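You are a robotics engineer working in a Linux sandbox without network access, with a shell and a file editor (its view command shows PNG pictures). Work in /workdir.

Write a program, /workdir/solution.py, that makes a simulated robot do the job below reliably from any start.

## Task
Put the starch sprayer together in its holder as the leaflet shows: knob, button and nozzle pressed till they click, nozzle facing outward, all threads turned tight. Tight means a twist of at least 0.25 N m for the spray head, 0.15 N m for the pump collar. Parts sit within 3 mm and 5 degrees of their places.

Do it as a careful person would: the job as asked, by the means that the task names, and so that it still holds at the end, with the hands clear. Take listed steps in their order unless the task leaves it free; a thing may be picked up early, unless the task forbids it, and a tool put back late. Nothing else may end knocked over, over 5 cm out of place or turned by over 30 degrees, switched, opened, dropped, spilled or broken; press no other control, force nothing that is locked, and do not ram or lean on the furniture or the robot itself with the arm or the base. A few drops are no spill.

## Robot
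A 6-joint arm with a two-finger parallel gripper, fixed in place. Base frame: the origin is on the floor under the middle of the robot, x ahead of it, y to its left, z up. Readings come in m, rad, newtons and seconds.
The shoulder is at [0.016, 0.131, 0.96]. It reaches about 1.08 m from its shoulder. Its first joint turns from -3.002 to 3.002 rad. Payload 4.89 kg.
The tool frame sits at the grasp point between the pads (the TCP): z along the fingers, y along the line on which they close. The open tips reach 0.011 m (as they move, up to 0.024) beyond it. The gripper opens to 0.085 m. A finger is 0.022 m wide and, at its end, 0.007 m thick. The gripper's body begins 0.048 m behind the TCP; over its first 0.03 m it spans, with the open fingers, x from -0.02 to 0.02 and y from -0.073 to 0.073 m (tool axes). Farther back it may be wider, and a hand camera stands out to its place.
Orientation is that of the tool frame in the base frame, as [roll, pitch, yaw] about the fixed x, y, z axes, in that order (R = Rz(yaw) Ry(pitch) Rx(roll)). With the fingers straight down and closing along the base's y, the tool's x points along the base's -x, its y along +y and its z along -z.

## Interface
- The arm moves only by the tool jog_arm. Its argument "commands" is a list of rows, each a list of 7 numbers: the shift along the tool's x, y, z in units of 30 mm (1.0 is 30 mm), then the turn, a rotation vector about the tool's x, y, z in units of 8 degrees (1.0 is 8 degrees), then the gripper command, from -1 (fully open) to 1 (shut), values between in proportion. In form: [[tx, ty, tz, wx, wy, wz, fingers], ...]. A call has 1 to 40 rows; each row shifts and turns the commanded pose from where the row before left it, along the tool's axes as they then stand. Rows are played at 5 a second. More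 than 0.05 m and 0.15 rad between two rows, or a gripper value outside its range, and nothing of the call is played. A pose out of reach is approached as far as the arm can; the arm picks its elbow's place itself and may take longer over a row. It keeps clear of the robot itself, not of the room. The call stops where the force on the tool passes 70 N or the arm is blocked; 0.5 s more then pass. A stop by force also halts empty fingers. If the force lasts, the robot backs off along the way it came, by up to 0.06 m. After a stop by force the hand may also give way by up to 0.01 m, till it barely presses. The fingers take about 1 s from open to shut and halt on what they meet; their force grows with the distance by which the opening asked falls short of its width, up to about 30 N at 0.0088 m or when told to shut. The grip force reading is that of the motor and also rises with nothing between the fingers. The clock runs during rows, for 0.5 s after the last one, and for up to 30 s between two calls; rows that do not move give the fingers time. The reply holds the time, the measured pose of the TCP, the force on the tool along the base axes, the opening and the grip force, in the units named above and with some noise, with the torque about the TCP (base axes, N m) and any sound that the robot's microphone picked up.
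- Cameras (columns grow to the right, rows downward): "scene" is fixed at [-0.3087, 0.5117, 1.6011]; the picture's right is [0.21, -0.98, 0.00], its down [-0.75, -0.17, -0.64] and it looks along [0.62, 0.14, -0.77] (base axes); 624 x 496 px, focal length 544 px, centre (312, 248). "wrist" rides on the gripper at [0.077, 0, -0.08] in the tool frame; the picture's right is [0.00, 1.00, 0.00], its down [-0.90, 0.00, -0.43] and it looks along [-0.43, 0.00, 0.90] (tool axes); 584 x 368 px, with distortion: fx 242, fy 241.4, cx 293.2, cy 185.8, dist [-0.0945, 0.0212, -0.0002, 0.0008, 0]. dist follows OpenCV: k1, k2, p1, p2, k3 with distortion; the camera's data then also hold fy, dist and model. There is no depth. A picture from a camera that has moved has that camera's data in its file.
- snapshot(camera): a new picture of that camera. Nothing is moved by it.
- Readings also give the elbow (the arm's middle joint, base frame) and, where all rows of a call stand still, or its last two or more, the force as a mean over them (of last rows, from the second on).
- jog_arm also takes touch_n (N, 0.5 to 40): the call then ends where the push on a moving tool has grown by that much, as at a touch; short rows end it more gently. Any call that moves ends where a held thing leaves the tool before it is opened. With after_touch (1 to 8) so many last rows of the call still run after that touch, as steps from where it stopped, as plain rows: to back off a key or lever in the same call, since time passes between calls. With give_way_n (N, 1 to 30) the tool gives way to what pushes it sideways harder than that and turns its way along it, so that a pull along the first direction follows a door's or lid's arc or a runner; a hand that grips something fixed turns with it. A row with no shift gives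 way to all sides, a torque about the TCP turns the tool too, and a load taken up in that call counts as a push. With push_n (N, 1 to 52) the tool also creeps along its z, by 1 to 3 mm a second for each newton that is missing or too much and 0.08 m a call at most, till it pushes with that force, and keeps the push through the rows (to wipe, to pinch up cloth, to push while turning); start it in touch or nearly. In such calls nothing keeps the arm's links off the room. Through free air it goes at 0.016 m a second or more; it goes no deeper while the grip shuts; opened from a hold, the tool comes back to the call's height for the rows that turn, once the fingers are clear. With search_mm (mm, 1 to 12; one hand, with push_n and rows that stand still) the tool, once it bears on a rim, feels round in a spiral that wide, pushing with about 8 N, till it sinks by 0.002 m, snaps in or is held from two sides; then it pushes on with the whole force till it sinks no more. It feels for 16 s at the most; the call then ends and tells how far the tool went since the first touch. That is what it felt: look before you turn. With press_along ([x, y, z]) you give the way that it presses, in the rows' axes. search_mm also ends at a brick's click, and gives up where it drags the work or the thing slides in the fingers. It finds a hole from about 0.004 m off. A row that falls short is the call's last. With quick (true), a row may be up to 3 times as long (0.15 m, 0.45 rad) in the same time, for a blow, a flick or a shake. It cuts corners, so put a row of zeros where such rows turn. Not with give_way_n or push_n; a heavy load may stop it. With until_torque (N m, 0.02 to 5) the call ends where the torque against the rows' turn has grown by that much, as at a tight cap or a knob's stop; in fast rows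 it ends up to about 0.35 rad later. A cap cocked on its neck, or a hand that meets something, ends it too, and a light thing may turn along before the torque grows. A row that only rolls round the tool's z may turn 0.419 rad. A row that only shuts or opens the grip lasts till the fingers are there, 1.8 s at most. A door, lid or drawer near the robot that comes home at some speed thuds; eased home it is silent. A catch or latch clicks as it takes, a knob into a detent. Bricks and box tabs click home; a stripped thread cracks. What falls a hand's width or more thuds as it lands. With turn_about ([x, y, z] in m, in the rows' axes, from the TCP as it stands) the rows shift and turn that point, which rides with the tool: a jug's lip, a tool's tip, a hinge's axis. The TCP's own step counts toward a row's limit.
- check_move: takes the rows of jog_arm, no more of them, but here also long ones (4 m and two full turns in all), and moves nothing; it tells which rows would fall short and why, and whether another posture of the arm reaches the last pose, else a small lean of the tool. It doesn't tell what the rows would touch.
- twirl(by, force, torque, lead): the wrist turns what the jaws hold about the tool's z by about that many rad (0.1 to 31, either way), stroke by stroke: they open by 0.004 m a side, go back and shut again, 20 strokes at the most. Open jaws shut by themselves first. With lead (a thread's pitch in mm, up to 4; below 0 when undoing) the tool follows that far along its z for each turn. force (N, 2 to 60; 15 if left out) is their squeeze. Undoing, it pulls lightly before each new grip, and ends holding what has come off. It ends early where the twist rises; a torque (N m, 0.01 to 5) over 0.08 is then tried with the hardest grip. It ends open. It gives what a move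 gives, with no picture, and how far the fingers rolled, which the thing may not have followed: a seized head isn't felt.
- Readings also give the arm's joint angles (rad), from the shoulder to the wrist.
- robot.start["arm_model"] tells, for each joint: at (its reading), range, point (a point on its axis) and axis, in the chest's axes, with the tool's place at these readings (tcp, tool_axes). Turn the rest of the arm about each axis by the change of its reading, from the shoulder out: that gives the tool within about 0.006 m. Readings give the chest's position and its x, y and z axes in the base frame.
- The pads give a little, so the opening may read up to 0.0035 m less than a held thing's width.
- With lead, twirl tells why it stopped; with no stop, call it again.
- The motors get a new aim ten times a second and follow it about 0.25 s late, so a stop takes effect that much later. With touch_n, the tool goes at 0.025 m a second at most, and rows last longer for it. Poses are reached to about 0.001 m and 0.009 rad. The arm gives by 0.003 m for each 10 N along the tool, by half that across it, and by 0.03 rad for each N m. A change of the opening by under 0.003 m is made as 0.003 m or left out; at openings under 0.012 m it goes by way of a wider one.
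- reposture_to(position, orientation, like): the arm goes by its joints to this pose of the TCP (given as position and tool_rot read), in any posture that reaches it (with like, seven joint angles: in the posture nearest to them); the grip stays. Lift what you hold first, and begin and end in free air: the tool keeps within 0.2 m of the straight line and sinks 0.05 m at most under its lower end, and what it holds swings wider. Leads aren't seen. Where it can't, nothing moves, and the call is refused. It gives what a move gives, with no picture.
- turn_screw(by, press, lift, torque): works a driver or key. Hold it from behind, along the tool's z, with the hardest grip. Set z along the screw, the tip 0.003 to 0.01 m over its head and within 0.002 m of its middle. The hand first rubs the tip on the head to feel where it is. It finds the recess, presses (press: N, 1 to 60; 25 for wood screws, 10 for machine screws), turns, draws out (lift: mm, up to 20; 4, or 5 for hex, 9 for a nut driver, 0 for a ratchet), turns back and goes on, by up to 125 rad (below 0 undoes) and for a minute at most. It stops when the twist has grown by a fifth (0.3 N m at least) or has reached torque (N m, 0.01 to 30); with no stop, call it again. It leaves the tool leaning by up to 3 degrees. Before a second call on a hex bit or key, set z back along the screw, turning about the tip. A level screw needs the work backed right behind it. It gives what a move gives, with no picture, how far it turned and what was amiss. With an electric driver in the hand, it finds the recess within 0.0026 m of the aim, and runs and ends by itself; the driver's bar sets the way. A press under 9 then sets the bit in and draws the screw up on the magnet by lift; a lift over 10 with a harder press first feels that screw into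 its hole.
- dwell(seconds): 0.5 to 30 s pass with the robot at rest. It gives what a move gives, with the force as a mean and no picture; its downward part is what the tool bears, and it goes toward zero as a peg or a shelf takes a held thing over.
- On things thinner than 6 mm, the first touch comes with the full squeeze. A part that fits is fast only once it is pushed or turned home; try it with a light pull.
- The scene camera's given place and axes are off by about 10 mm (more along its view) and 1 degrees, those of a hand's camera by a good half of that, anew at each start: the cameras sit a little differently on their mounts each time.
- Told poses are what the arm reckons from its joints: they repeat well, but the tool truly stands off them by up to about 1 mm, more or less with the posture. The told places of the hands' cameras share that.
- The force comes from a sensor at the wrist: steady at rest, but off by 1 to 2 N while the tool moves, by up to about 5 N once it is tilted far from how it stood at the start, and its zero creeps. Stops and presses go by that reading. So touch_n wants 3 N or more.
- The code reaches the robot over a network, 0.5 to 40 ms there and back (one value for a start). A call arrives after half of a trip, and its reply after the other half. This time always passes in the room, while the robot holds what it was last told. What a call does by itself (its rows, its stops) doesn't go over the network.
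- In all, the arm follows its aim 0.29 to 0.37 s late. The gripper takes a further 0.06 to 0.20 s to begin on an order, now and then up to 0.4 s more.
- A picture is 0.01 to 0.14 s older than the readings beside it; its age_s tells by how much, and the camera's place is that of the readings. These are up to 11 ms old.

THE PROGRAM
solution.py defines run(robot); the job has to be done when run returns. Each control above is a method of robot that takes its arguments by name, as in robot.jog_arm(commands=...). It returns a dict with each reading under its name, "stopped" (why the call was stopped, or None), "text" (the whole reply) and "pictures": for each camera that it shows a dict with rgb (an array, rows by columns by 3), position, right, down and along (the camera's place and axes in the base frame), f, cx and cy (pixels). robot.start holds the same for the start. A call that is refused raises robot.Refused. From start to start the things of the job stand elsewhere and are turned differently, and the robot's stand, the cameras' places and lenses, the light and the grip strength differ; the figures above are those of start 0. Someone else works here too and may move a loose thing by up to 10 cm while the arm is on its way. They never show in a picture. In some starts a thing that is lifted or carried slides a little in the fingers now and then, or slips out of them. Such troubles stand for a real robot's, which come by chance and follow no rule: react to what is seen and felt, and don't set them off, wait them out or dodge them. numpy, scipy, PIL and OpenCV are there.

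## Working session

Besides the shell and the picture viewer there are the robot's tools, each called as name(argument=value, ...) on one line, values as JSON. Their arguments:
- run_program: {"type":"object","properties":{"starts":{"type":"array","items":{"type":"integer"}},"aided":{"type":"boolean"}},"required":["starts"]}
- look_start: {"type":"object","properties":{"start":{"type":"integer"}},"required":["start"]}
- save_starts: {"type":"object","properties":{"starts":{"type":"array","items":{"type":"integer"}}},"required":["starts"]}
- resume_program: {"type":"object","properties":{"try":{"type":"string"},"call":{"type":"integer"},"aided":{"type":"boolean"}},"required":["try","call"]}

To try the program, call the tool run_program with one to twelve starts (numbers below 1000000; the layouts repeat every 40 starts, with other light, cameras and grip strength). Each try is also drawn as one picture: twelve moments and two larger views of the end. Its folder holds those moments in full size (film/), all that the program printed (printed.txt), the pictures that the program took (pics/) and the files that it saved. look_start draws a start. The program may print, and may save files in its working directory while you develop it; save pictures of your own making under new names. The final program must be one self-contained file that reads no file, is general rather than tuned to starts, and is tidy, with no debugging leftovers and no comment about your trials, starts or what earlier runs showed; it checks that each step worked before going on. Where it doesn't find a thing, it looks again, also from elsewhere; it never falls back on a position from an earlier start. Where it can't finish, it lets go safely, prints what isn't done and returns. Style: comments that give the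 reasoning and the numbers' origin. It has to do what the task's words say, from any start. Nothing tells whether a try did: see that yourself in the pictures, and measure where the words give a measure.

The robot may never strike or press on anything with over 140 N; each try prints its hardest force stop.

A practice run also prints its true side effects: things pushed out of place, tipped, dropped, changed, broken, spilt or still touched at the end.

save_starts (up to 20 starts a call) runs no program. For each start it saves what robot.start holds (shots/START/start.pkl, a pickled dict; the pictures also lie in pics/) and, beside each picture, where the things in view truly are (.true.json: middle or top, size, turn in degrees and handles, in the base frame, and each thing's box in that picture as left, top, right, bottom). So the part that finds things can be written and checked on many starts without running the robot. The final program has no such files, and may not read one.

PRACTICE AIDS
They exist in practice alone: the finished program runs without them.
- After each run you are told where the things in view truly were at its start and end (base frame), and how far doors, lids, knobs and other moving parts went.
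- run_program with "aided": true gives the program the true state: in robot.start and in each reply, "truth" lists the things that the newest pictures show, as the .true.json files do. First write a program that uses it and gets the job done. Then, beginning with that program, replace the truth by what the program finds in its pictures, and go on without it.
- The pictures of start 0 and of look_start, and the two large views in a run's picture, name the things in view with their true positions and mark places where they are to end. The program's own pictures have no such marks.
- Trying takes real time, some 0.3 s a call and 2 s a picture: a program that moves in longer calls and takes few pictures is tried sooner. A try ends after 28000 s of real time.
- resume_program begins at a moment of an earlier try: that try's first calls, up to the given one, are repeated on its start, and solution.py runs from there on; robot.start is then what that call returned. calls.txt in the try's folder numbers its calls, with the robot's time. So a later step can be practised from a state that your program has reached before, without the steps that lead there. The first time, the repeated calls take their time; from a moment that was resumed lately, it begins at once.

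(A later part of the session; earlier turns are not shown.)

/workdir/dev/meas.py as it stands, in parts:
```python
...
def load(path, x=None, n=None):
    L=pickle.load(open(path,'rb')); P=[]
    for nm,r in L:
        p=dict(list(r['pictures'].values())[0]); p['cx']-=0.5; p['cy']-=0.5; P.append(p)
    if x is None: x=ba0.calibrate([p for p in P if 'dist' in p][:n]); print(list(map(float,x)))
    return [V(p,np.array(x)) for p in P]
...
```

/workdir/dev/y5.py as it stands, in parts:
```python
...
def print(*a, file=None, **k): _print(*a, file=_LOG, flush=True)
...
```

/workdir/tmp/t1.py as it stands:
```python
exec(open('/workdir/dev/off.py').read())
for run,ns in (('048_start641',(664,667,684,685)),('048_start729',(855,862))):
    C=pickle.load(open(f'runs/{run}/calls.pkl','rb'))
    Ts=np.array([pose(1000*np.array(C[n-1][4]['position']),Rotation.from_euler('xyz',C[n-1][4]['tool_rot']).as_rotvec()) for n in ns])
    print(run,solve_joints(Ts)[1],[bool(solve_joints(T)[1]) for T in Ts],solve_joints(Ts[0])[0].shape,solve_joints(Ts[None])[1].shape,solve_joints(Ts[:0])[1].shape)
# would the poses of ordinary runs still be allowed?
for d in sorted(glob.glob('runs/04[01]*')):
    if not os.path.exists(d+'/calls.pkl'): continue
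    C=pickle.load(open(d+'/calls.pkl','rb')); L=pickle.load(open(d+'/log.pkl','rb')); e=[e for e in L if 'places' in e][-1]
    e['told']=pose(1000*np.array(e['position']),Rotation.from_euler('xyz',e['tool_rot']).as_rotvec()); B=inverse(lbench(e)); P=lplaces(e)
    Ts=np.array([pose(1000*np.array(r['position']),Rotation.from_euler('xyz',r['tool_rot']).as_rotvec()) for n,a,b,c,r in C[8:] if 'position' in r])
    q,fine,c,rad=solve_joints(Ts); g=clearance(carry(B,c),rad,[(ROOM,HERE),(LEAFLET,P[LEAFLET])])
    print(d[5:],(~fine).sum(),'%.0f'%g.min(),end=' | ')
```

```bash
cd /workdir && cat src/10*.py; diff <(cat tmp/src_run043/30*.py 2>/dev/null) src/30*.py | head -80; ls tmp | grep src_
```

```text
"""Puts the starch sprayer together in its holder, in the leaflet's order.

The scene camera finds the holder. The hand camera is then calibrated on the holder and the rack, and finds the parts
by laying models of their edges and colours over its pictures. Each step is a loop: look at the part, do the next
thing that it needs (take it, set it in, press it, turn it), and look again. A step is done only when its part is seen
in its seat and any click or twist that goes with it was heard or felt. The same loop deals with a part that was
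moved or that slipped from the fingers.

Lengths are in mm, angles in rad, and poses are 4 x 4 matrices. Places are in the bench frame: its origin is on the
bench top under the holder's middle, x points to the side wall, y to the leaflet and z up.
"""
from dataclasses import dataclass
from functools import partial
from itertools import product

import cv2
import numpy as np
from scipy.optimize import least_squares
from scipy.spatial.transform import Rotation

DEG = np.pi / 180
UP = np.array([0.0, 0.0, 1.0])
HERE = np.eye(4)


class Trouble(Exception):
    """A step did not work; the text says what was seen or felt."""


class Lost(Trouble):
    """A part was looked for from many places, in vain."""


# ---------------------------------------------------------------- poses

def pose(at=(0, 0, 0), turn=(0, 0, 0)):
    """4 x 4 pose from a place and a rotation vector; stacks of either give a stack of poses."""
    at, turn = np.broadcast_arrays(np.asarray(at, float), np.asarray(turn, float))
    T = np.zeros(at.shape[:-1] + (4, 4))
    T[..., :3, :3] = Rotation.from_rotvec(turn.reshape(-1, 3).copy()).as_matrix().reshape(at.shape + (3,))
    T[..., :3, 3], T[..., 3, 3] = at, 1
    return T


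def about(axis, angle):
    """Turn (or stack of turns) about the x, y or z axis."""
    return pose(turn=np.multiply.outer(angle, np.eye(3)["xyz".index(axis)]))


def along(axis, length):
    """Shift (or stack of shifts) along the x, y or z axis."""
    return pose(np.multiply.outer(length, np.eye(3)["xyz".index(axis)]))


def inverse(T):
    out = np.zeros_like(T)
    out[..., :3, :3] = T[..., :3, :3].swapaxes(-1, -2)
    out[..., :3, 3] = -np.einsum("...ji,...j->...i", T[..., :3, :3], T[..., :3, 3])
    out[..., 3, 3] = 1
    return out


def carry(T, points):
    """Points (n x 3) moved by a pose, or by each pose of a stack."""
    return points @ T[..., :3, :3].swapaxes(-1, -2) + T[..., None, :3, 3]


def dot(a, b):
    return np.einsum("...i,...i->...", a, b)


def length(v):
    return np.sqrt(dot(v, v))


def unit(v):
    return v / (length(v)[..., None] + 1e-12)


def wrap(angle):
    return (angle + np.pi) % (2 * np.pi) - np.pi


def heading(T):
    return np.arctan2(T[..., 1, 0], T[..., 0, 0])


def lean(T):
    """Angle between a pose's z axis and straight up."""
    return np.arccos(np.clip(T[..., 2, 2], -1, 1))


def angle_between(a, b):
    """The turn that takes one pose's axes into another's."""
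    return np.arccos(np.clip((np.einsum("...ij,...ij->...", a[..., :3, :3], b[..., :3, :3]) - 1) / 2, -1, 1))


def raised(T, height):
    return along("z", height) @ T


def stood(T, height):
    """The same place and heading, exactly upright."""
    return pose((*T[:2, 3], height), heading(T) * UP)


def grid(*axes):
    """Every combination of the given values, one flat array for each."""
    return [a.ravel() for a in np.meshgrid(*axes, indexing="ij")]


def in_batches(function, poses):
    """A function's results for many poses, worked out a few hundred at a time to spare the memory."""
    return np.concatenate([function(some) for some in np.array_split(poses, len(poses) // 400 + 1)])


DOWN = about("x", np.pi)  # fingers straight down, hand camera on the +x side


# ---------------------------------------------------------------- solids

class Solid:
    """Something with bounds in its own axes and a pose within the shape that it belongs to."""

    def __init__(self, low, high, at=HERE):
        self.low, self.high, self.at, self.back = np.array(low, float), np.array(high, float), at, inverse(at)
        self.middle = (self.low + self.high) / 2

    def span(self, points, eye, inset):
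        """Where the sight lines from points to the eye enter and leave the bounds, as fractions of the way."""
        way = eye - points + 1e-9
        a, b = (self.low + inset - points) / way, (self.high - inset - points) / way
        return np.minimum(a, b).max(-1).clip(min=0), np.maximum(a, b).min(-1).clip(max=1)


class Box(Solid):
    """A block that fills its bounds."""

    def distance(self, points):
        out = np.abs(points - self.middle) - (self.high - self.low) / 2
        inside = np.maximum(np.maximum(out[..., 0], out[..., 1]), out[..., 2])
        return length(np.maximum(out, 0)) + np.minimum(inside, 0)

    def hides(self, points, eye):
        enter, leave = self.span(points, eye, np.minimum(0.4, self.high - self.middle))  # so as not to hide its edges
        return enter < leave

    def edges(self, eye, step):
        """Points on the twelve edges and the edges' directions. The corners, often rounded, are left out."""
        points, ways = [], []
        for axis, size in enumerate(self.high - self.low):
            count = int(size / step)
            values = [[lo, hi] for lo, hi in zip(self.low, self.high)]
            values[axis] = self.low[axis] + (np.arange(count) + 1) * size / (count + 1)
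            points.append(np.column_stack(grid(*values)))
            ways.append(np.tile(np.eye(3)[axis], (4 * count, 1)))
        return [np.broadcast_to(a, eye.shape[:-1] + a.shape) for a in (np.vstack(points), np.vstack(ways))]


class Lathe(Solid):
    """A body turned about z. Its profile lists (radius, height), going up the outside and down the inside."""
    CELL, RIM = 0.2, 20  # the distance table's cell and how far it reaches beyond the body

    def __init__(self, profile, at=HERE):
        self.profile = np.array(profile, float)
        faces = unit(np.roll(self.profile, -1, 0) - self.profile)[:, ::-1] * (1, -1)  # outward normals
        self.circles = [c for c in zip(self.profile, np.roll(faces, 1, 0), faces) if c[0][0] > 0]
        self.walls = [(a, b) for a, b in zip(self.profile, self.profile[1:]) if b[1] > a[1] and a[0] + b[0] > 0]
        radius, (bottom, top) = self.profile[:, 0].max(), np.sort(self.profile[:, 1])[[0, -1]]
        super().__init__((-radius, -radius, bottom), (radius, radius, top), at)
        self.corner = np.array([0, bottom - self.RIM])
        self.size = np.array([radius + self.RIM, top - bottom + 2 * self.RIM])
        body = np.zeros(np.int32(self.size[::-1] / self.CELL) + 2, np.uint8)
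        cv2.fillPoly(body, [np.int32(np.round((self.profile - self.corner) / self.CELL))], 1)
        outside, inside = (cv2.distanceTransform(a, cv2.DIST_L2, 5) for a in (1 - body, body))
        self.table = (outside - (inside - 1).clip(min=0)) * self.CELL

    def distance(self, points):
        spot = np.stack([np.hypot(points[..., 0], points[..., 1]), points[..., 2]], -1) - self.corner
        near = spot.clip(0, self.size)
        cell = np.int32(near / self.CELL + 0.5)
        return self.table[cell[..., 1], cell[..., 0]] + length(spot - near)

    def hides(self, points, eye):
        enter, leave = self.span(points, eye, 0)
        hit = enter < leave
        steps = np.linspace(enter[hit], leave[hit], 48, axis=1)[..., None]
        hit[hit] = self.distance(points[hit, None] + steps * (eye - points)[hit, None]).min(1) < -0.3
        return hit

    def edges(self, eye, step):
        """Points and directions on its circles and on the lines where the eye grazes its walls.
        Where no edge shows to that eye, the direction is zero."""
        points, ways = [], []
        bearing, away = np.arctan2(eye[..., 1:2], eye[..., :1]), np.hypot(eye[..., :1], eye[..., 1:2]) + 1e-6
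        for (radius, height), before, after in self.circles:
            a = np.linspace(0, 2 * np.pi, max(6, int(2 * np.pi * radius / step)), endpoint=False)
            one, other = (n[0] * (away * np.cos(a - bearing) - radius) + n[1] * (eye[..., 2:] - height) > 0
                          for n in (before, after))
            shows = one | other if before @ after < np.cos(55 * DEG) else one ^ other  # a chamfer only in outline
            points.append(np.column_stack([radius * np.cos(a), radius * np.sin(a), a * 0 + height]))
            ways.append(np.column_stack([-np.sin(a), np.cos(a), a * 0]) * shows[..., None])
        for (r0, z0), (r1, z1) in self.walls:
            count = int(np.hypot(r1 - r0, z1 - z0) / step + 0.7)
            share = np.repeat((np.arange(count) + 0.5) / max(count, 1), 2)
            radius, height, slope = r0 + share * (r1 - r0), z0 + share * (z1 - z0), (r1 - r0) / (z1 - z0)
            graze = (radius + slope * (eye[..., 2:] - height)) / away
            a = bearing + np.tile([1, -1], count) * np.arccos(graze.clip(-1, 1))
            points.append(np.stack([radius * np.cos(a), radius * np.sin(a), a * 0 + height], -1))
            ways.append(np.stack([slope * np.cos(a), slope * np.sin(a), a * 0 + 1], -1) * (abs(graze) < 1)[..., None])
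        return [np.concatenate([np.broadcast_to(a, eye.shape[:-1] + a.shape[-2:]) for a in arrays], -2)
                for arrays in (points, ways)]


class Bore(Lathe):
    """A hole in a board: it shows a circle but takes nothing away."""

    def __init__(self, x, y, z, diameter):
        super().__init__([(0, 0), (diameter / 2, 0)], pose((x, y, z)))


class Shape(Solid):
    """Solids that move as one."""

    def __init__(self, *solids):
        self.solids = solids
        corners = np.vstack([carry(s.at, np.column_stack(grid(*zip(s.low, s.high)))) for s in solids])
        super().__init__(corners.min(0), corners.max(0))

    def distance(self, points):
        """Signed distance of points in the shape's own axes."""
        return np.min([s.distance(carry(s.back, points)) for s in self.solids], 0)

    def filling(self, count):
        """Points spread through its material."""
        points = np.random.default_rng(0).uniform(self.low, self.high, (400 * count, 3))
        return points[self.distance(points) < -0.7][:count]

    def hides(self, T, points, eye):
        """Which of the points the shape, standing at T, hides from the eye (or each from its own eye)."""
        points, eye = carry(inverse(T), points), carry(inverse(T), np.atleast_2d(eye))
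        hidden = np.zeros(len(points), bool)
        if np.any(np.less(*self.span(points, eye, 0))):
            for solid in self.solids:
                hidden |= solid.hides(carry(solid.back, points), carry(solid.back, eye))
        return hidden

    def edges(self, T, eye, step):
        """Edge points and directions of the shape at T (or at each pose of a stack), hidden ones included."""
        points, ways = [], []
        for solid in self.solids:
            at = T @ solid.at
            p, w = solid.edges(carry(inverse(at), eye[None])[..., 0, :], step)
            points.append(carry(at, p))
            ways.append(w @ at[..., :3, :3].swapaxes(-1, -2))
        return np.concatenate(points, -2), np.concatenate(ways, -2)


def clearance(points, radii, things, beyond=30.0):
    """Least gap between each set of balls (... x n x 3) and the (shape, pose) things, capped at `beyond`."""
    sets = points.reshape(-1, *points.shape[-2:])
    middles = sets.mean(1)
    sizes = (length(sets - middles[:, None]) + radii).max(1, initial=0)
    gaps = np.full(len(sets), float(beyond))
    for shape, T in things:
        for solid in shape.solids:
            back = solid.back @ inverse(T)
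            near = solid.distance(carry(back, middles)) - sizes < gaps
            if near.any():
                gaps[near] = np.minimum(gaps[near], (solid.distance(carry(back, sets[near])) - radii).min(1))
    return gaps.reshape(points.shape[:-2])
0a1,169
> 
> 
> # ---------------------------------------------------------------- the arm
> 
> # Link lengths and joint ranges as robot.start["arm_model"] gives them, without its idle third joint.
> SHOULDER = np.array([60.0, 0.0, 960.0])
> UPPER, FORE, SIDE, WRIST_SIDE, WRIST, REACH = 425, 392, 134, 127, 100, 242
> RANGES = np.array([[-2.967, 2.967], [-1.658, 1.955], [0.035, 2.862], [-1.152, 4.765], [0, np.pi], [-3.054, 3.054]])
> # From the robot's description.
> STIFFNESS = 2.0  # N for each mm that a press is ordered beyond the touch: the arm gives 0.3 mm a newton, the joints 0.2
> WIDEST = 85.0  # the jaws' full opening
> SQUEEZE = 9.0  # asked this much under a thing's width, the jaws give their full force
> LENS_AT = np.array([77.0, 0.0, -80.0])  # the hand camera in the tool frame
> ROW_SHIFT, ROW_TURN, MOST_ROWS = 30.0, 8 * DEG, 40  # jog_arm's units, and the rows that one call takes
> FAST_SHIFT, FAST_TURN = 40.0, 0.13  # a row's length in free air, safely under the 50 mm and 0.15 rad allowed
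> OUT_OF_REACH = -99.0  # stands for the clearance of a pose that the arm can't take
> 
> 
> def solve_joints(T):
>     """Joint angles for tool poses in the base frame, in the posture that the arm starts in (elbow up, wrist
>     outward). Also tells which poses are well within reach, and gives balls that cover the arm's links."""
>     x, z = T[..., :3, 0], T[..., :3, 2]
>     hub = T[..., :3, 3] - REACH * z
>     out = hub - SHOULDER
>     across = SIDE / np.hypot(out[..., 0], out[..., 1])
>     base = np.arctan2(out[..., 1], out[..., 0]) - np.arcsin(across.clip(max=1))
>     ahead = np.stack([np.cos(base), np.sin(base), base * 0], -1)
>     left = np.cross(UP, ahead)
>     neck = unit(np.cross(z, left))
>     knuckle = hub - WRIST * neck
>     wrist = knuckle - WRIST_SIDE * left
>     far, high = dot(wrist - SHOULDER, ahead), wrist[..., 2] - SHOULDER[2]
>     bend = np.arccos(np.clip((far ** 2 + high ** 2 - UPPER ** 2 - FORE ** 2) / (2 * UPPER * FORE), -1, 1))
>     lift = np.arctan2(far, high) - np.arctan2(FORE * np.sin(bend), UPPER + FORE * np.cos(bend))
>     pitch = np.arctan2(-neck[..., 2], dot(neck, ahead))
>     joints = np.stack([base, lift, bend, lift + bend - pitch, np.arccos(np.clip(dot(z, left), -1, 1)),
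>                        np.arctan2(dot(np.cross(x, neck), z), -dot(neck, x))], -1)
>     spare = np.array([0.1, 0.1, 0.3, 0.1, 0.35, 0.03])  # more where a straight elbow or wrist would lock the arm
>     off_axis = across < 0.7  # a wrist near the first joint's axis would swing that joint about
>     fine = off_axis & np.all((joints > RANGES[:, 0] + spare) & (joints < RANGES[:, 1] - spare), -1)
>     elbow = SHOULDER + UPPER * (np.sin(lift)[..., None] * ahead + np.cos(lift)[..., None] * UP)
>     # The balls' radii are those of the housings, as the scene camera shows them; the wrist's meets the bench at 68 mm.
>     balls = [(wrist - 15 * left, 70), (wrist + 45 * left, 70), (elbow + 0.8 * (wrist - elbow), 55),
>              (knuckle - 20 * neck, 58), (hub, 52), (hub - 25 * z, 50), (hub + 50 * z, 46),
>              (elbow, 72), (elbow + SIDE * left, 72)]
>     balls += [(elbow + share * (wrist - elbow), 55) for share in (0.2, 0.4, 0.6)]
>     centres, radii = np.stack([b for b, _ in balls], -2), np.array([r for _, r in balls], float)
>     # The robot keeps clear of itself as it moves, but not as it opens its jaws. With the fifth joint beyond 2 rad,
>     # the open hand can get at the wrist and the forearm.
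>     folded, (hand, sizes) = fine & (joints[..., 4] > 2), hand_balls(WIDEST)
>     apart = length(carry(T[folded], hand)[:, :, None] - centres[folded][:, None, :3]) - sizes[:, None] - radii[:3]
>     fine = np.array(fine)
>     fine[folded] = apart.min((1, 2)) > 12
>     return joints, fine, centres, radii
> 
> 
> def tool_turn(joints):
>     """The tool's orientation in the base frame at these joint angles."""
>     base, lift, bend, wrist, swing, roll = np.moveaxis(joints, -1, 0)
>     return (about("z", base) @ about("y", lift + bend - wrist) @ about("x", np.pi / 2 - swing)
>             @ about("y", np.pi) @ about("z", roll))
> 
> 
> def tip_reach(opening):
>     """How far the fingertips stand beyond the TCP. They swing on 57.5 mm links, from the stated 11 mm to 24 mm."""
>     return -33 + np.sqrt(57.5 ** 2 - (opening / 2 - 5.5) ** 2)
> 
> 
> def hand_balls(opening):
>     """Balls (centres in the tool frame, radii) that cover the gripper at this opening, with its camera and the block
>     on its other side, as the scene camera shows them."""
>     pad, tip = opening / 2, tip_reach(opening)
>     finger = [(x, pad + y, tip, 0) for x in (-11, 0, 11) for y in (0, 7)]
>     finger += [(x, pad + 3.7, tip - z, 3.8) for x in (-7.5, 0, 7.5) for z in (3.8, 10, 17, 25, 33)]
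>     links = [((pad + 10, tip - 33), (pad + 25.5, tip - 51), (-7.5, 7.5), 6.5, 4),
>              ((pad + 25.5, tip - 51), (60, -80), (-6.5, 6.5), 8, 4),
>              ((pad + 7.5, tip - 44.5), (13, -77.5), (-14, 0, 14), 6, 4)]
>     for start, end, sides, radius, count in links:
>         finger += [(x, y, z, radius) for x in sides for y, z in np.linspace(start, end, count)]
src_before_tidy
src_run040
src_run042
src_run048
src_run049
src_run050
```

```bash
cd /workdir && cat dev/t1.py; echo ------; cat tmp/m7.py; echo -----; diff tmp/src_run042/30*.py src/30*.py; python -c "
import json
for t in json.load(open('shots/16/pics/000_scene.true.json')): print({k:t[k] for k in t if k in('name','centre','yaw')})"
```

```text
# experiment: ways of lowering the tube
def _assemble(self):
    self.find_the_bench(); self.calibrate(); self.take_stock(PARTS, upright=True)
    self.track_bottle(self.look_closely(RIM.edges(HERE, UP * 500, 10)[0], 2, BOTTLE))
    step, arm = STEPS[0], self.arm
    self.inspect(TUBE); self.places[TUBE] = squared(TUBE, self.places[TUBE])
    self.pick(TUBE, choose_grasp(arm, TUBE, self.places[TUBE], seat_goals(step, self.places), self.things(TUBE)))
    tool, opening = self.over(seat_goals(step, self.places))
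    z0 = (tool @ self.grip)[2, 3]
    at = lambda x, y, z: pose((x, y, z - z0)) @ tool
    self.move(at(0, 0, 124), 8); self.move(at(0, 0, 72), 8)
    for x, y in ((0, 0), (1.5, 0), (-1.5, 0), (0, 1.5), (0, -1.5), (2.5, 0), (-2.5, 0), (0, 2.5), (0, -2.5)):
        for _ in range(2): self.move(at(x, y, 70), 8)
        arm.shift((0, 0, 0), rest=3); f0 = arm.force.copy()
        try: ok = arm.line(at(x, y, 50), 2, give_way_n=1.5, touch_n=8)
        except self.robot.Refused as e: dlog(self, 'refused', e); return
        dlog(self, (x, y), ok, (arm.tool @ self.grip)[:3, 3].round(1), 'F', (arm.force - f0).round(1), 'turn %.1f' % (angle_between(arm.tool, tool) / DEG), arm.stopped[:60])
        arm.shift(UP * (72 - (arm.tool @ self.grip)[2, 3]), step=4, rest=3)
        dlog(self, '     up: F', (arm.force - f0).round(2))
    for _ in range(2): self.move(at(2.5, 0, 70), 8)
    ok = self.approach(at(2.5, 0, 50), 2)
    self.let_go(opening); self.look(); dlog(self, 'end', _truth(self, TUBE), _truth(self, 'starch bottle'))
Job.assemble = _assemble
Job.finish = lambda s: None
------
"""m7.py RUN NAME: grasps for the part as last seen"""
import sys; args=sys.argv[1:]; __name__='x'
exec(open('/workdir/tmp/m3.py').read())
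run,name=args[:2]; part=BYNAME[name]; arm,_=setup(run,name); step=STEPS[PARTS.index(part)]
L=pickle.load(open(f'runs/{run}/log.pkl','rb')); P=lplaces([e for e in L if 'places' in e and e['tag'].startswith('pick '+name)][-1])
T0=P.pop(part); print(vec(T0),'lean %.0f'%(lean(T0)/DEG),'x',T0[:3,0],'z',T0[:3,2])
def show(tag,T,P):
    things=list(P.items()); G=[choose_grasp(arm,part,T,g,things) for g in [seat_goals(step,P)]+[bench_goals(part,t*DEG,things,np.random.default_rng(1)) for t in (0,90,180)]]
    print(tag,[g and (round(g.cost),round(lean(T@g.tool@DOWN)/DEG)) for g in G],flush=True)
show('as is',T0,P)
if NOZZLE in P: show('no nozzle',T0,{k:v for k,v in P.items() if k is not NOZZLE})
for yaw in (90,180,270): show('turned %d'%yaw,pose(T0[:3,3])@about('z',yaw*DEG)@pose(-T0[:3,3])@T0,P)
for at in ((0,-240),(60,-200)): show('at %s'%(at,),pose((at[0]-T0[0,3],at[1]-T0[1,3],0))@T0,P)
-----
42,46c42,54
<     # The balls' radii are those of the housings, as the scene camera shows them.
<     balls = [(wrist - 20 * left, 60), (wrist + 50 * left, 50), (knuckle - 20 * neck, 56), (hub, 52),
<              (hub - 25 * z, 50), (hub + 50 * z, 46), (elbow, 72), (elbow + SIDE * left, 72)]
<     balls += [(elbow + share * (wrist - elbow), 55) for share in (0.2, 0.4, 0.6, 0.8)]
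<     return joints, fine, np.stack([b for b, _ in balls], -2), np.array([r for _, r in balls], float)
---
>     # The balls' radii are those of the housings, as the scene camera shows them; the wrist's meets the bench at 68 mm.
>     balls = [(wrist - 15 * left, 70), (wrist + 45 * left, 70), (elbow + 0.8 * (wrist - elbow), 55),
>              (knuckle - 20 * neck, 58), (hub, 52), (hub - 25 * z, 50), (hub + 50 * z, 46),
>              (elbow, 72), (elbow + SIDE * left, 72)]
>     balls += [(elbow + share * (wrist - elbow), 55) for share in (0.2, 0.4, 0.6)]
>     centres, radii = np.stack([b for b, _ in balls], -2), np.array([r for _, r in balls], float)
>     # The robot keeps clear of itself as it moves, but not as it opens its jaws. With the fifth joint beyond 2 rad,
>     # the open hand can get at the wrist and the forearm.
>     folded, (hand, sizes) = fine & (joints[..., 4] > 2), hand_balls(WIDEST)
>     apart = length(carry(T[folded], hand)[:, :, None] - centres[folded][:, None, :3]) - sizes[:, None] - radii[:3]
>     fine = np.array(fine)
>     fine[folded] = apart.min((1, 2)) > 12
>     return joints, fine, centres, radii
86a95
>         self.knocks = 0  # how often it has run into something that is not in the model
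133a143,145
>             if "blocked" in self.stopped or "limit" in self.stopped:  # whatever the move was for, it ends here
>                 self.knocks += 1
>                 raise Trouble(f"the arm stopped: {self.stopped}")
{}
{}
```

```bash
cd /workdir && head -c 900 shots/16/pics/000_scene.true.json; echo; cat tmp/list.py; cat tmp/b1.py; echo ----; cat tmp/m3.py; ls runs/050_start776 runs/043_start736
```

```text
{"time_s": 0.0, "things": [{"name": "dip tube", "centre": [0.631, 0.25, 0.791], "size": [0.04, 0.04, 0.103], "yaw": -87.0, "tilt": 0, "foot_top_z": [0.74, 0.842], "box": [363, 299, 390, 341]}, {"name": "sealing ring", "centre": [0.728, 0.226, 0.756], "size": [0.04, 0.04, 0.006], "yaw": -45.0, "tilt": 0, "foot_top_z": [0.753, 0.759], "box": [395, 274, 420, 297]}, {"name": "pump barrel", "centre": [0.65, 0.614, 0.785], "size": [0.03, 0.03, 0.091], "yaw": 45.0, "tilt": 0, "foot_top_z": [0.74, 0.831], "box": [163, 208, 188, 246]}, {"name": "pump plunger", "centre": [0.689, 0.555, 0.8], "size": [0.016, 0.016, 0.108], "yaw": -45.0, "tilt": 0, "foot_top_z": [0.746, 0.854], "box": [211, 201, 222, 220]}, {"name": "spray head", "centre": [0.827, 0.307, 0.765], "size": [0.137, 0.056, 0.05], "yaw": -125.0, "tilt": 0, "foot_top_z": [0.74, 0.79], "box": [359, 186, 410, 252]}, {"name": "pump collar", "
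import pickle, numpy as np, cv2, json
names=set()
for s in range(40):
    d=pickle.load(open(f'shots/{s}/start.pkl','rb'))
    t=json.load(open(f'shots/{s}/pics/000_scene.true.json'))['things']
    T={x['name']:x for x in t}
    names|=set(T)
    pl=T['pump plunger']; r=T['sealing ring']
    a=np.radians(pl['yaw']); R=np.array([[np.cos(a),-np.sin(a)],[np.sin(a),np.cos(a)]])
    b=np.array(pl['centre'][:2])+R@[0.15,-0.12]
    out=f"{s:2d} yaw {pl['yaw']:5.0f} b {b.round(3)} "
    for n in ['sealing ring','dip tube','pump barrel','spray head','pump collar','pump knob','thumb button','spray nozzle']:
        x=T[n]; p=R.T@(np.array(x['centre'][:2])-b)*1000
        out+=f" {n.split()[1][:4]}({p[0]:4.0f},{p[1]:4.0f},{(x['yaw']-pl['yaw']+180)%360-180:4.0f},{x['tilt']})"
    print(out)
    for x in t:
        if 'size' not in x or x['name'] not in ['sealing ring','dip tube','pump barrel','spray head','pump collar','pump knob','thumb button','spray nozzle','pump plunger','starch bottle']:
            if s in(5,): print('     ',x)
print(names)
exec(open('/workdir/dev/off.py').read())
class R: pass
for s in [int(a) for a in sys.argv[1:]] or range(40):
    d=pickle.load(open(f'shots/{s}/start.pkl','rb')); tr={'truth':json.load(open(f'shots/{s}/pics/000_scene.true.json'))['things']}
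    r=R(); r.start=d; job=Job(r); job.arm.bench=true_bench(tr); job.places.update(true_places(tr,job.arm.bench))
    job.places[LEAFLET]={13:pose((21,177,0)),15:pose((-19,185,0),(0,0,-5.4*DEG))}.get(s,pose((20,219,0)))
    o=f'{s:2d}'; t=time.time()
    for st in STEPS:
        p=st.part; T=squared(p,job.places[p]); g=choose_grasp(job.arm,p,T,seat_goals(st,job.places),job.things(p))
        if g: o+=f' {p.name.split()[1][:4]} {g.cost:4.1f}/{lean(T@g.tool@DOWN)/DEG:2.0f}/{g.opening-g.width:2.0f}'
        else: o+=f' {p.name.split()[1][:4]} NONE      '
        job.places[p]=seat(st,job.places)
    print(o,'%.0fs'%(time.time()-t),flush=True)
----
exec(open('/workdir/dev/off.py').read())
def setup(run, name):
    L=pickle.load(open(f'runs/{run}/log.pkl','rb')); e=[e for e in L if 'places' in e and e['tag'].startswith('pick '+name)][0]
    e['told']=pose(1000*np.array(e['position']),Rotation.from_euler('xyz',e['tool_rot']).as_rotvec())
    arm=Arm.__new__(Arm); arm.bench=lbench(e); arm.told=arm.bench@HOME; arm.opening=85
    P=lplaces(e); return arm,P
def lying(part,x,y,turn,tip=90):
    T=pose((x,y,0))@about('z',turn*DEG)@about('y',tip*DEG)@pose(-part.middle)
    return squared(part,raised(T,-carry(T,part.skin)[:,2].min()))
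def can(arm,part,T,P):
    things=[(s,t) for s,t in P.items() if s is not part]
    step=STEPS[PARTS.index(part)]
    for tip in (0,90*DEG,180*DEG):
        if choose_grasp(arm,part,T,bench_goals(part,tip,things),things): return 'g'
    return 'r' if rolling_out(arm,part,T,things) else 'X'
if __name__=='__main__':
    name,tip,turn=sys.argv[1],int(sys.argv[2]),int(sys.argv[3]); part=BYNAME[name]
    arm,P=setup('044_start735',name)
    P={s:t for s,t in P.items() if s not in PARTS or PARTS.index(s)<PARTS.index(part)}
    out=[]
    for x in (-108,-95,-82,-69):
        row=''
        for y in range(-60,101,20):
            T=lying(part,x,y,turn,tip)
            row+= '#' if clearance(carry(T,part.skin),0,[(FIXTURE,HERE)])<0 else can(arm,part,T,P)
        out.append(row)
    print(name,tip,turn,' '.join(out),'cpu %.0f'%time.process_time())
runs/043_start736:
calls.txt
film
film.png
pics
printed.txt
solution.py

runs/050_start776:
calls.txt
film
film.png
pics
printed.txt
solution.py
```

```bash
cd /workdir && nproc && python tmp/list.py | cut -c1-230 | head -42; (for a in "0 1 2 3 4 5 6 7 8 9" "10 11 12 13 14 15 16 17 18 19" "20 21 22 23 24 25 26 27 28 29" "30 31 32 33 34 35 36 37 38 39"; do OMP_NUM_THREADS=1 python tmp/b1.py $a & done; wait) | sort -n
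```

```text
2
 0 yaw     0 b [0.195 0.76 ]  ring( 110, -85,   0,0) tube(  22,-166,-116,0) barr( -55, 143, 106,0) head(  61, 126, -10,0) coll( 195,   7,  13,0) knob( 215,-119, -19,0) butt( -83,-196, -69,0) nozz( 130,  27,  32,0)
 1 yaw     0 b [0.295 0.71 ]  ring( 110, -85,   0,0) tube( -75, 143,  45,0) barr( -38,-127, -96,0) head( 125, 125, 171,0) coll(  13, 142,-180,0) knob(  40,-114, -44,0) butt( 145,-170,-156,0) nozz(-113,-146, -82,0)
 2 yaw     0 b [0.245 0.71 ]  ring( 110, -81,   2,0) tube(  82,  27,  86,0) barr(   6,-106, -55,0) head(  18, 133,  18,0) coll( 211,  -6,  -3,0) knob( 135,-163, -62,0) butt(-161, -75, -50,0) nozz( -63,-131,   3,0)
 3 yaw   -45 b [0.569 0.364]  ring( 110, -84,   0,0) tube(-180, -91, -66,0) barr( 114,  -2, 101,0) head(   7, 131,-105,0) coll(  76,-225, -21,0) knob( 155,  56,-117,0) butt( 258, -77, 141,0) nozz( 239, 140,  85,0)
 4 yaw     0 b [0.395 0.66 ]  ring( 110, -85,   0,0) tube(  11,-228,-123,0) barr(-197,  17,-145,0) head( 118,  33,  85,0) coll( -62, 117, 100,0) knob( 231, -41,-131,0) butt( -87, -31, -55,0) nozz(  40,-112,-179,0)
 5 yaw   -45 b [0.604 0.399]  ring( 110, -84,   0,0) tube(-204, 122,  -5,0) barr(-252,-115, -53,0) head(   4, 151, -11,0) coll( 274,  37,-141,0) knob(  76,-222,   5,0) butt(  95,  71,  66,0) nozz( -18,-144, -96,0)
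      {'name': 'brown lead', 'centre': [0.335, 0.66, 0.743], 'corners': [[0.395, 0.672, 0.746], [0.347, 0.721, 0.746], [0.296, 0.654, 0.742], [0.323, 0.621, 0.742]], 'top_z': 0.746, 'box': [222, 115, 264, 156]}
      {'name': 'yellow lead', 'centre': [0.246, 0.749, 0.743], 'corners': [[0.307, 0.761, 0.746], [0.259, 0.809, 0.746], [0.208, 0.742, 0.742], [0.245, 0.712, 0.742]], 'top_z': 0.746, 'box': [185, 84, 226, 122]}
      {'name': 'brown plug', 'centre': [0.362, 0.735, 0.746], 'size': [0.012, 0.012, 0.046], 'yaw': -45.0, 'tilt': 90, 'foot_top_z': [0.74, 0.752], 'box': [242, 102, 256, 116]}
      {'name': 'brown plug', 'centre': [0.41, 0.687, 0.746], 'size': [0.012, 0.012, 0.046], 'yaw': -45.0, 'tilt': 90, 'foot_top_z': [0.74, 0.752], 'box': [263, 119, 276, 133]}
      {'name': 'yellow plug', 'centre': [0.322, 0.775, 0.746], 'size': [0.012, 0.012, 0.046], 'yaw': -45.0, 'tilt': 90, 'foot_top_z': [0.74, 0.752], 'box': [225, 88, 239, 102]}
      {'name': 'blue plug', 'centre': [0.457, 0.64, 0.746], 'size': [0.012, 0.012, 0.046], 'yaw': -45.0, 'tilt': 90, 'foot_top_z': [0.74, 0.752], 'box': [283, 136, 297, 151]}
      {'name': 'yellow plug', 'centre': [0.273, 0.824, 0.746], 'size': [0.012, 0.012, 0.046], 'yaw': -45.0, 'tilt': 90, 'foot_top_z': [0.74, 0.752], 'box': [205, 71, 219, 84]}
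 6 yaw   -45 b [0.64  0.293]  ring( 107, -79,   1,0) tube(-181,-171, -57,0) barr(-268, -22,  38,0) head( 110, 117, 149,0) coll( 100,-181,  45,0) knob( 136,   3,  76,0) butt( -16,-103, -19,0) nozz( 192,   3,-121,0)
 7 yaw     0 b [0.295 0.66 ]  ring( 110, -85,   0,0) tube(-101,-179, -64,0) barr(-247, -84,-177,0) head(  33, 132,  -4,0) coll( 139,  52, 100,0) knob( 227, 106,  35,0) butt( 193, -43, 127,0) nozz( -15,-210,  -4,0)
 8 yaw     0 b [0.195 0.71 ]  ring( 110, -85,   0,0) tube( 197,  91, 129,0) barr(-198,  76,  82,0) head( -30, 134,-161,0) coll( 122, 111,  90,0) knob( -56,-220,-106,0) butt( -94, -25,  52,0) nozz(  28,-108,  13,0)
 9 yaw     0 b [0.245 0.71 ]  ring( 110, -85,   0,0) tube(-196, 147,-177,0) barr(  28, 126, -53,0) head( 145,  57,  -7,0) coll( -58, 106,  -1,0) knob(  64,-190,  72,0) butt( -50, 176, -37,0) nozz(-101,-106, 128,0)
10 yaw     0 b [0.295 0.71 ]  ring( 110, -85,   0,0) tube(  87,-163,-137,0) barr(  80,  99,  53,0) head( 190, 136, -51,0) coll( 204, -99,  44,0) knob(-167,-123, 140,0) butt(-276, -22, 132,0) nozz( 254,  26,-153,0)
11 yaw     0 b [0.245 0.76 ]  ring( 110, -85,   0,0) tube( -91,-222,  38,0) barr(-221, 145,  84,0) head( 198,  17,-150,0) coll(  30,-140, -97,0) knob( 132,-232,-145,0) butt(-109,-101, -99,0) nozz( -90,-152,-140,0)
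12 yaw     0 b [0.245 0.76 ]  ring( 110, -85,   0,0) tube( -94,-216,-145,0) barr(-202, 134,  45,0) head( 127,  55,  66,0) coll( 229, 151, 179,0) knob(  89,-207,-150,0) butt( 221,  51,  68,0) nozz( -63, 154,  21,0)
13 yaw   -45 b [0.675 0.329]  ring( 113, -75,  -1,0) tube(-232, -96, -82,0) barr(-197,  63,  48,0) head( -24,  87,-180,0) coll( 148, 113,  29,0) knob(  50,-200, 165,0) butt( 162, -25, -81,0) nozz( -23,-127,-160,0)
14 yaw   -45 b [0.604 0.399]  ring( 110, -84,   0,0) tube( -67,-170, -93,0) barr(  23,-130,  81,0) head(  -0, 131, 123,0) coll( -84, -28, 174,0) knob( 202,  45,  79,0) butt(-244, -48,-176,0) nozz(-190,-111,-154,0)
15 yaw     0 b [0.145 0.66 ]  ring( 110, -85,   0,0) tube( -52,-128, 170,0) barr(-152,-170, -76,0) head( 135,  72, -41,0) coll( 121,-193, -42,0) knob( 178, -30,  -8,0) butt( -93, -56,  -8,0) nozz( -35, 124, -18,0)
16 yaw   -45 b [0.71  0.364]  ring( 110, -85,   0,0) tube(  25,-137, -42,0) barr(-219, 134,  90,0) head( 123,  42, -80,0) coll( 271, 171, -65,0) knob( -22, 141,  39,0) butt( 199,-142,   1,0) nozz(-101, -53,  84,0)
17 yaw     0 b [0.195 0.71 ]  ring( 110, -85,   0,0) tube( -26,-172,-112,0) barr(  40, 104,-152,0) head( 135,  88,  83,0) coll( 213, -40, 145,0) knob(-137,-118,  52,0) butt(  48,-170,-134,0) nozz(  33,-112,  40,0)
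18 yaw   -45 b [0.71  0.223]  ring( 111, -80,   2,0) tube( -79, 145, 114,0) barr(-231, 148,  47,0) head(  91, 126,  14,0) coll( 211,  63,  44,0) knob( -30,-134,-130,0) butt(-143,-122,-147,0) nozz( -72,  82,-109,0)
19 yaw     0 b [0.295 0.71 ]  ring( 110, -85,   0,0) tube( -91, -49,-136,0) barr(-193, 134,-131,0) head( 148,  96,   7,0) coll( 170,  -2,  89,0) knob(  34,-142, 178,0) butt(  97,  -1,   5,0) nozz( -79, 108,  76,0)
20 yaw     0 b [0.295 0.66 ]  ring( 110, -85,   0,0) tube(  66,-174,-178,0) barr(-148,-157,-175,0) head( 141,  83,-179,0) coll( -97, 138, 121,0) knob(  26, 130,-169,0) butt( 206, -46, 155,0) nozz( -14,-236, 112,0)
21 yaw     0 b [0.145 0.76 ]  ring( 110, -88,  -1,0) tube( -80, 164, 113,0) barr( 101,  25, 144,0) head( 221,-110,-138,0) coll(  30,-140,  25,0) knob( 126,  84,-166,0) butt(  80, 177,-103,0) nozz( 211,   7,   0,0)
22 yaw   -45 b [0.604 0.4  ]  ring( 110, -85,   0,0) tube( -89, -27,-157,0) barr(-216,  25,  15,0) head( 193,  78, 143,0) coll(  11,-118,  -5,0) knob(  49, 124,-147,0) butt(  88, -12, -88,0) nozz(  -6,  97,   6,0)
23 yaw   -45 b [0.71  0.294]  ring( 110, -79,   2,0) tube(-103, -16,-111,0) barr(-237,  37,  85,0) head(  91, 132, -54,0) coll( -40,  99,  88,0) knob( 124,-190, -99,0) butt( 175,  34,  -4,0) nozz( 189, 113,  93,0)
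24 yaw     0 b [0.195 0.66 ]  ring( 110, -85,   0,0) tube(-133,-167,-153,0) barr( 193,  91,-111,0) head( 227,-130,  95,0) coll( 129, 157, 162,0) knob( -19, 136,-142,0) butt( 135, -12,-155,0) nozz(  53,  92, -66,0)
25 yaw   -45 b [0.64  0.293]  ring( 110, -84,   0,0) tube(-214,  49,  33,0) barr( -76,-156,-166,0) head(  71, 133,-166,0) coll( 219, 136, 152,0) knob(  30,-181, -27,0) butt(-231, 176,  30,0) nozz( -69, 169, 149,0)
26 yaw     0 b [0.245 0.76 ]  ring( 110, -85,   0,0) tube(  33,-155, -46,0) barr(-175,-139,-178,0) head( 108, 126, -20,0) coll( 153,   8,-125,0) knob(  99,-206, -84,0) butt( -30,  90,-148,0) nozz( 231,  48,  73,0)
27 yaw     0 b [0.195 0.71 ]  ring( 110, -85,   0,0) tube( 236, -70, 138,0) barr(-101, 129,-145,0) head(  15, 142,-178,0) coll(  -9,-126, -79,0) knob( 146,  88, -27,0) butt(   9,-188, 130,0) nozz( -53,-218, -21,0)
28 yaw     0 b [0.195 0.66 ]  ring( 110, -85,   0,0) tube(  27,-202,-118,0) barr( 147,-168, -65,0) head(  -7, 120, -23,0) coll( 218,  47, -96,0) knob( 146, -17, 150,0) butt(-170, 200,-100,0) nozz( -29,-137, -73,0)
29 yaw     0 b [0.295 0.66 ]  ring( 110, -85,   0,0) tube( 130,   0,  23,0) barr( -56,-132,  13,0) head(  61, 118, 164,0) coll( 244,-165,-127,0) knob( -70, 134, -95,0) butt(  -4,-188,  24,0) nozz( -60,  85,-178,0)
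30 yaw     0 b [0.195 0.71 ]  ring( 108, -76,   2,0) tube( -94, 102,-165,0) barr(-119,-189, 145,0) head(  24, 119,-170,0) coll( 140,  40, 154,0) knob( 207,  76, 155,0) butt(-211,-118,  90,0) nozz(  41,-131, -91,0)
31 yaw   -45 b [0.675 0.399]  ring( 110, -84,   0,0) tube(-253, -79,-120,0) barr(-114,-106, -50,0) head( 204,  87,-151,0) coll(  20,-159, -95,0) knob(  -4, 167,  91,0) butt( -16,  94,-105,0) nozz( 255,  -8,  28,0)
32 yaw     0 b [0.295 0.66 ]  ring( 110, -85,   0,0) tube( -29,-155, 171,0) barr(-208, 178, -48,0) head(  18, 137, 154,0) coll(  85,-242, -32,0) knob( 213, 132,-180,0) butt( 223,   5, -71,0) nozz(-232,  -2,-116,0)
33 yaw   -45 b [0.781 0.293]  ring( 110, -84,   0,0) tube(-151, 184,-117,0) barr(  25,-164, -94,0) head( 202, -20, -84,0) coll( 162, 128,-131,0) knob(  23, 110, -52,0) butt(  23,-115,  11,0) nozz( 120,  27,  94,0)
34 yaw     0 b [0.245 0.71 ]  ring( 110, -85,   0,0) tube( -22,-204,-137,0) barr(  24, -97, -78,0) head( -24, 138,  -3,0) coll(  95,  69,  51,0) knob( 209,  90,-165,0) butt( -78,-162, -86,0) nozz( 248,-116,  98,0)
 0 tube  4.5/ 0/18 ring  5.9/ 0/11 head  4.3/10/18 barr  3.7/10/18 plun  1.3/ 0/18 coll  4.8/10/18 knob  3.8/20/18 butt  1.8/ 0/18 nozz  1.8/ 0/18 16s
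 1 tube  4.4/ 0/18 ring  5.7/ 0/11 head  4.1/10/18 barr  2.2/ 0/18 plun  1.1/ 0/18 coll  2.4/ 0/18 knob  1.1/ 0/18 butt  1.6/ 0/18 nozz  1.6/ 0/18 10s
 2 tube  4.5/ 0/18 ring  5.8/ 0/11 head  2.9/ 0/18 barr  2.3/ 0/18 plun  1.2/ 0/18 coll  4.2/10/18 knob  1.2/ 0/18 butt  4.7/10/18 nozz  6.8/10/18 17s
 3 tube  4.3/ 0/18 ring  5.7/ 0/11 head  2.8/ 0/18 barr  2.2/ 0/18 plun  1.1/ 0/18 coll  2.4/ 0/18 knob  1.8/ 0/18 butt  4.8/20/18 nozz NONE       34s
 4 tube  4.4/ 0/18 ring  5.8/ 0/11 head  2.8/ 0/18 barr  2.2/ 0/18 plun  1.1/ 0/18 coll  2.5/ 0/18 knob  2.7/10/18 butt 13.4/50/ 6 nozz  1.7/ 0/18 22s
 5 tube  4.3/ 0/18 ring  5.7/ 0/11 head  2.7/ 0/18 barr  2.1/ 0/18 plun  1.1/ 0/18 coll  6.3/30/18 knob  1.1/ 0/18 butt  1.5/ 0/18 nozz  1.9/ 0/18 10s
 6 tube  4.3/ 0/18 ring  5.7/ 0/11 head  2.8/ 0/18 barr  2.2/ 0/18 plun  1.1/ 0/18 coll  2.4/ 0/18 knob  1.1/ 0/18 butt  1.7/ 0/18 nozz  3.5/10/18 8s
 7 tube  4.4/ 0/18 ring  5.8/ 0/11 head  2.8/ 0/18 barr  2.2/ 0/18 plun  1.1/ 0/18 coll  2.5/ 0/18 knob  3.7/20/18 butt  2.1/ 0/18 nozz  1.6/ 0/18 9s
 8 tube  7.0/20/18 ring  5.7/ 0/11 head  3.0/ 0/18 barr  2.2/ 0/18 plun  1.1/ 0/18 coll  2.4/ 0/18 knob  1.1/ 0/18 butt NONE       nozz  1.6/ 0/18 22s
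 9 tube  4.3/ 0/18 ring  5.7/ 0/11 head  2.8/ 0/18 barr  2.2/ 0/18 plun  1.1/ 0/18 coll  2.4/ 0/18 knob  1.1/ 0/18 butt  1.7/ 0/18 nozz  3.6/ 0/ 6 4s
10 tube  4.4/ 0/18 ring  5.8/ 0/11 head  4.5/10/18 barr  2.2/ 0/18 plun  1.1/ 0/18 coll  4.0/10/18 knob  1.2/ 0/18 butt  1.7/ 0/18 nozz  4.7/20/18 9s
11 tube  4.4/ 0/18 ring  5.8/ 0/11 head  4.2/10/18 barr  3.6/10/18 plun  1.1/ 0/18 coll  2.5/ 0/18 knob  1.2/ 0/18 butt  1.6/ 0/18 nozz  1.6/ 0/18 10s
12 tube  4.4/ 0/18 ring  5.8/ 0/11 head  2.8/ 0/18 barr  3.6/10/18 plun  1.1/ 0/18 coll  6.6/30/18 knob  1.2/ 0/18 butt  4.7/20/18 nozz  4.7/10/18 17s
13 tube  4.3/ 0/18 ring  5.7/ 0/11 head  2.9/ 0/18 barr  2.2/ 0/18 plun  1.1/ 0/18 coll  2.4/ 0/18 knob  1.1/ 0/18 butt  1.7/ 0/18 nozz  1.7/ 0/18 7s
14 tube  4.4/ 0/18 ring  5.8/ 0/11 head  2.9/ 0/18 barr  2.3/ 0/18 plun  1.2/ 0/18 coll NONE       knob  3.7/20/18 butt  1.6/ 0/18 nozz  1.7/ 0/18 38s
15 tube  4.4/ 0/18 ring  5.8/ 0/11 head  2.9/ 0/18 barr  2.2/ 0/18 plun  1.1/ 0/18 coll  2.5/ 0/18 knob  2.7/10/18 butt  5.1/10/18 nozz  1.6/ 0/18 14s
16 tube  4.4/ 0/18 ring  5.8/ 0/11 head  2.9/ 0/18 barr  2.3/ 0/18 plun  1.2/ 0/18 coll NONE       knob  1.2/ 0/18 butt  3.5/10/18 nozz NONE       48s
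17 tube  4.4/ 0/18 ring  5.8/ 0/11 head  2.8/ 0/18 barr  2.2/ 0/18 plun  1.1/ 0/18 coll  4.9/20/18 knob  1.2/ 0/18 butt  1.7/ 0/18 nozz  1.6/ 0/18 5s
18 tube  4.4/ 0/18 ring  5.7/ 0/11 head  2.8/ 0/18 barr  2.2/ 0/18 plun  1.1/ 0/18 coll  4.0/10/18 knob  1.1/ 0/18 butt  1.7/ 0/18 nozz  3.8/ 0/ 6 5s
19 tube  4.4/ 0/18 ring  5.8/ 0/11 head  2.8/ 0/18 barr  2.2/ 0/18 plun  1.1/ 0/18 coll  2.5/ 0/18 knob  1.2/ 0/18 butt  3.5/10/18 nozz  6.9/20/18 8s
20 tube  4.3/ 0/18 ring  5.7/ 0/11 head  2.8/ 0/18 barr  2.2/ 0/18 plun  1.1/ 0/18 coll  3.3/ 0/18 knob  1.1/ 0/18 butt  3.5/10/18 nozz  1.7/ 0/18 11s
21 tube  6.0/10/18 ring  5.7/ 0/11 head  4.9/20/18 barr  2.2/ 0/18 plun  2.3/ 0/18 coll  2.5/ 0/18 knob  1.1/ 0/18 butt  3.4/10/18 nozz  4.6/20/18 16s
22 tube  4.5/ 0/18 ring  5.9/ 0/11 head  4.8/10/18 barr  2.3/ 0/18 plun  1.2/ 0/18 coll  2.6/ 0/18 knob  1.3/ 0/18 butt  3.9/10/18 nozz  3.6/10/11 15s
23 tube  4.5/ 0/18 ring  5.9/ 0/11 head  2.9/ 0/18 barr  2.3/ 0/18 plun  1.2/ 0/18 coll  2.6/ 0/18 knob  1.3/ 0/18 butt  1.9/ 0/18 nozz  5.0/20/18 8s
24 tube  4.4/ 0/18 ring  5.8/ 0/11 head  4.5/10/18 barr  3.7/10/18 plun  1.2/ 0/18 coll  2.5/ 0/18 knob  1.2/ 0/18 butt  1.7/ 0/18 nozz  1.7/ 0/18 8s
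25 tube  4.3/ 0/18 ring  5.7/ 0/11 head  2.8/ 0/18 barr  2.2/ 0/18 plun  1.1/ 0/18 coll  4.8/20/18 knob  1.1/ 0/18 butt  2.2/ 0/18 nozz  1.6/ 0/18 8s
26 tube  4.5/ 0/18 ring  5.9/ 0/11 head  4.4/10/18 barr  2.4/ 0/18 plun  1.3/ 0/18 coll  2.6/ 0/18 knob  1.3/ 0/18 butt  1.8/ 0/18 nozz NONE       34s
27 tube  7.1/20/18 ring  5.8/ 0/11 head  2.9/ 0/18 barr  2.3/ 0/18 plun  1.2/ 0/18 coll  2.6/ 0/18 knob  1.7/ 0/18 butt  1.7/ 0/18 nozz  1.7/ 0/18 12s
28 tube  4.4/ 0/18 ring  5.7/ 0/11 head  2.8/ 0/18 barr  2.2/ 0/18 plun  1.1/ 0/18 coll  4.8/20/18 knob  1.1/ 0/18 butt  1.6/ 0/18 nozz  1.6/ 0/18 10s
29 tube  4.3/ 0/18 ring  5.7/ 0/11 head  2.7/ 0/18 barr  2.1/ 0/18 plun  1.0/ 0/18 coll  3.9/10/18 knob  1.1/ 0/18 butt  1.5/ 0/18 nozz  1.9/ 0/11 8s
30 tube  4.3/ 0/18 ring  5.7/ 0/11 head  2.9/ 0/18 barr  2.2/ 0/18 plun  1.1/ 0/18 coll  2.4/ 0/18 knob  3.6/20/18 butt  1.6/ 0/18 nozz  1.8/ 0/18 9s
31 tube  4.4/ 0/18 ring  5.8/ 0/11 head  5.0/20/18 barr  2.2/ 0/18 plun  1.1/ 0/18 coll  2.5/ 0/18 knob  1.1/ 0/18 butt  1.7/ 0/18 nozz  6.8/30/18 14s
32 tube  4.4/ 0/18 ring  5.8/ 0/11 head  2.8/ 0/18 barr  2.2/ 0/18 plun  1.1/ 0/18 coll  2.5/ 0/18 knob  3.7/20/18 butt  3.5/10/18 nozz  3.6/10/18 10s
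33 tube  6.0/10/18 ring  5.8/ 0/11 head  4.2/10/18 barr  2.3/ 0/18 plun  1.2/ 0/18 coll  4.9/20/18 knob  1.2/ 0/18 butt  1.7/ 0/18 nozz  3.4/10/18 14s
34 tube  4.4/ 0/18 ring  5.8/ 0/11 head  2.8/ 0/18 barr  2.2/ 0/18 plun  1.1/ 0/18 coll  2.5/ 0/18 knob  3.7/20/18 butt  1.7/ 0/18 nozz NONE       31s
35 tube  4.3/ 0/18 ring  5.7/ 0/11 head  2.7/ 0/18 barr  2.1/ 0/18 plun  1.0/ 0/18 coll  4.8/20/18 knob  1.1/ 0/18 butt  3.4/10/18 nozz  4.9/ 0/11 12s
36 tube  4.5/ 0/18 ring  5.8/ 0/11 head  3.1/ 0/18 barr  2.3/ 0/18 plun  1.2/ 0/18 coll  2.6/ 0/18 knob  2.8/10/18 butt  1.8/ 0/18 nozz  1.7/ 0/18 8s
37 tube  4.3/ 0/18 ring  5.6/ 0/11 head  4.8/20/18 barr  2.1/ 0/18 plun  1.0/ 0/18 coll  2.4/ 0/18 knob  1.0/ 0/18 butt  1.5/ 0/18 nozz  1.5/ 0/18 8s
38 tube  4.3/ 0/18 ring  5.7/ 0/11 head  4.2/10/18 barr  2.1/ 0/18 plun  1.1/ 0/18 coll  2.4/ 0/18 knob  3.6/20/18 butt  3.9/10/18 nozz  2.1/ 0/18 11s
39 tube  4.3/ 0/18 ring  5.7/ 0/11 head  4.1/10/18 barr  2.1/ 0/18 plun  1.0/ 0/18 coll  2.4/ 0/18 knob  1.1/ 0/18 butt  1.5/ 0/18 nozz  6.8/20/18 12s
```

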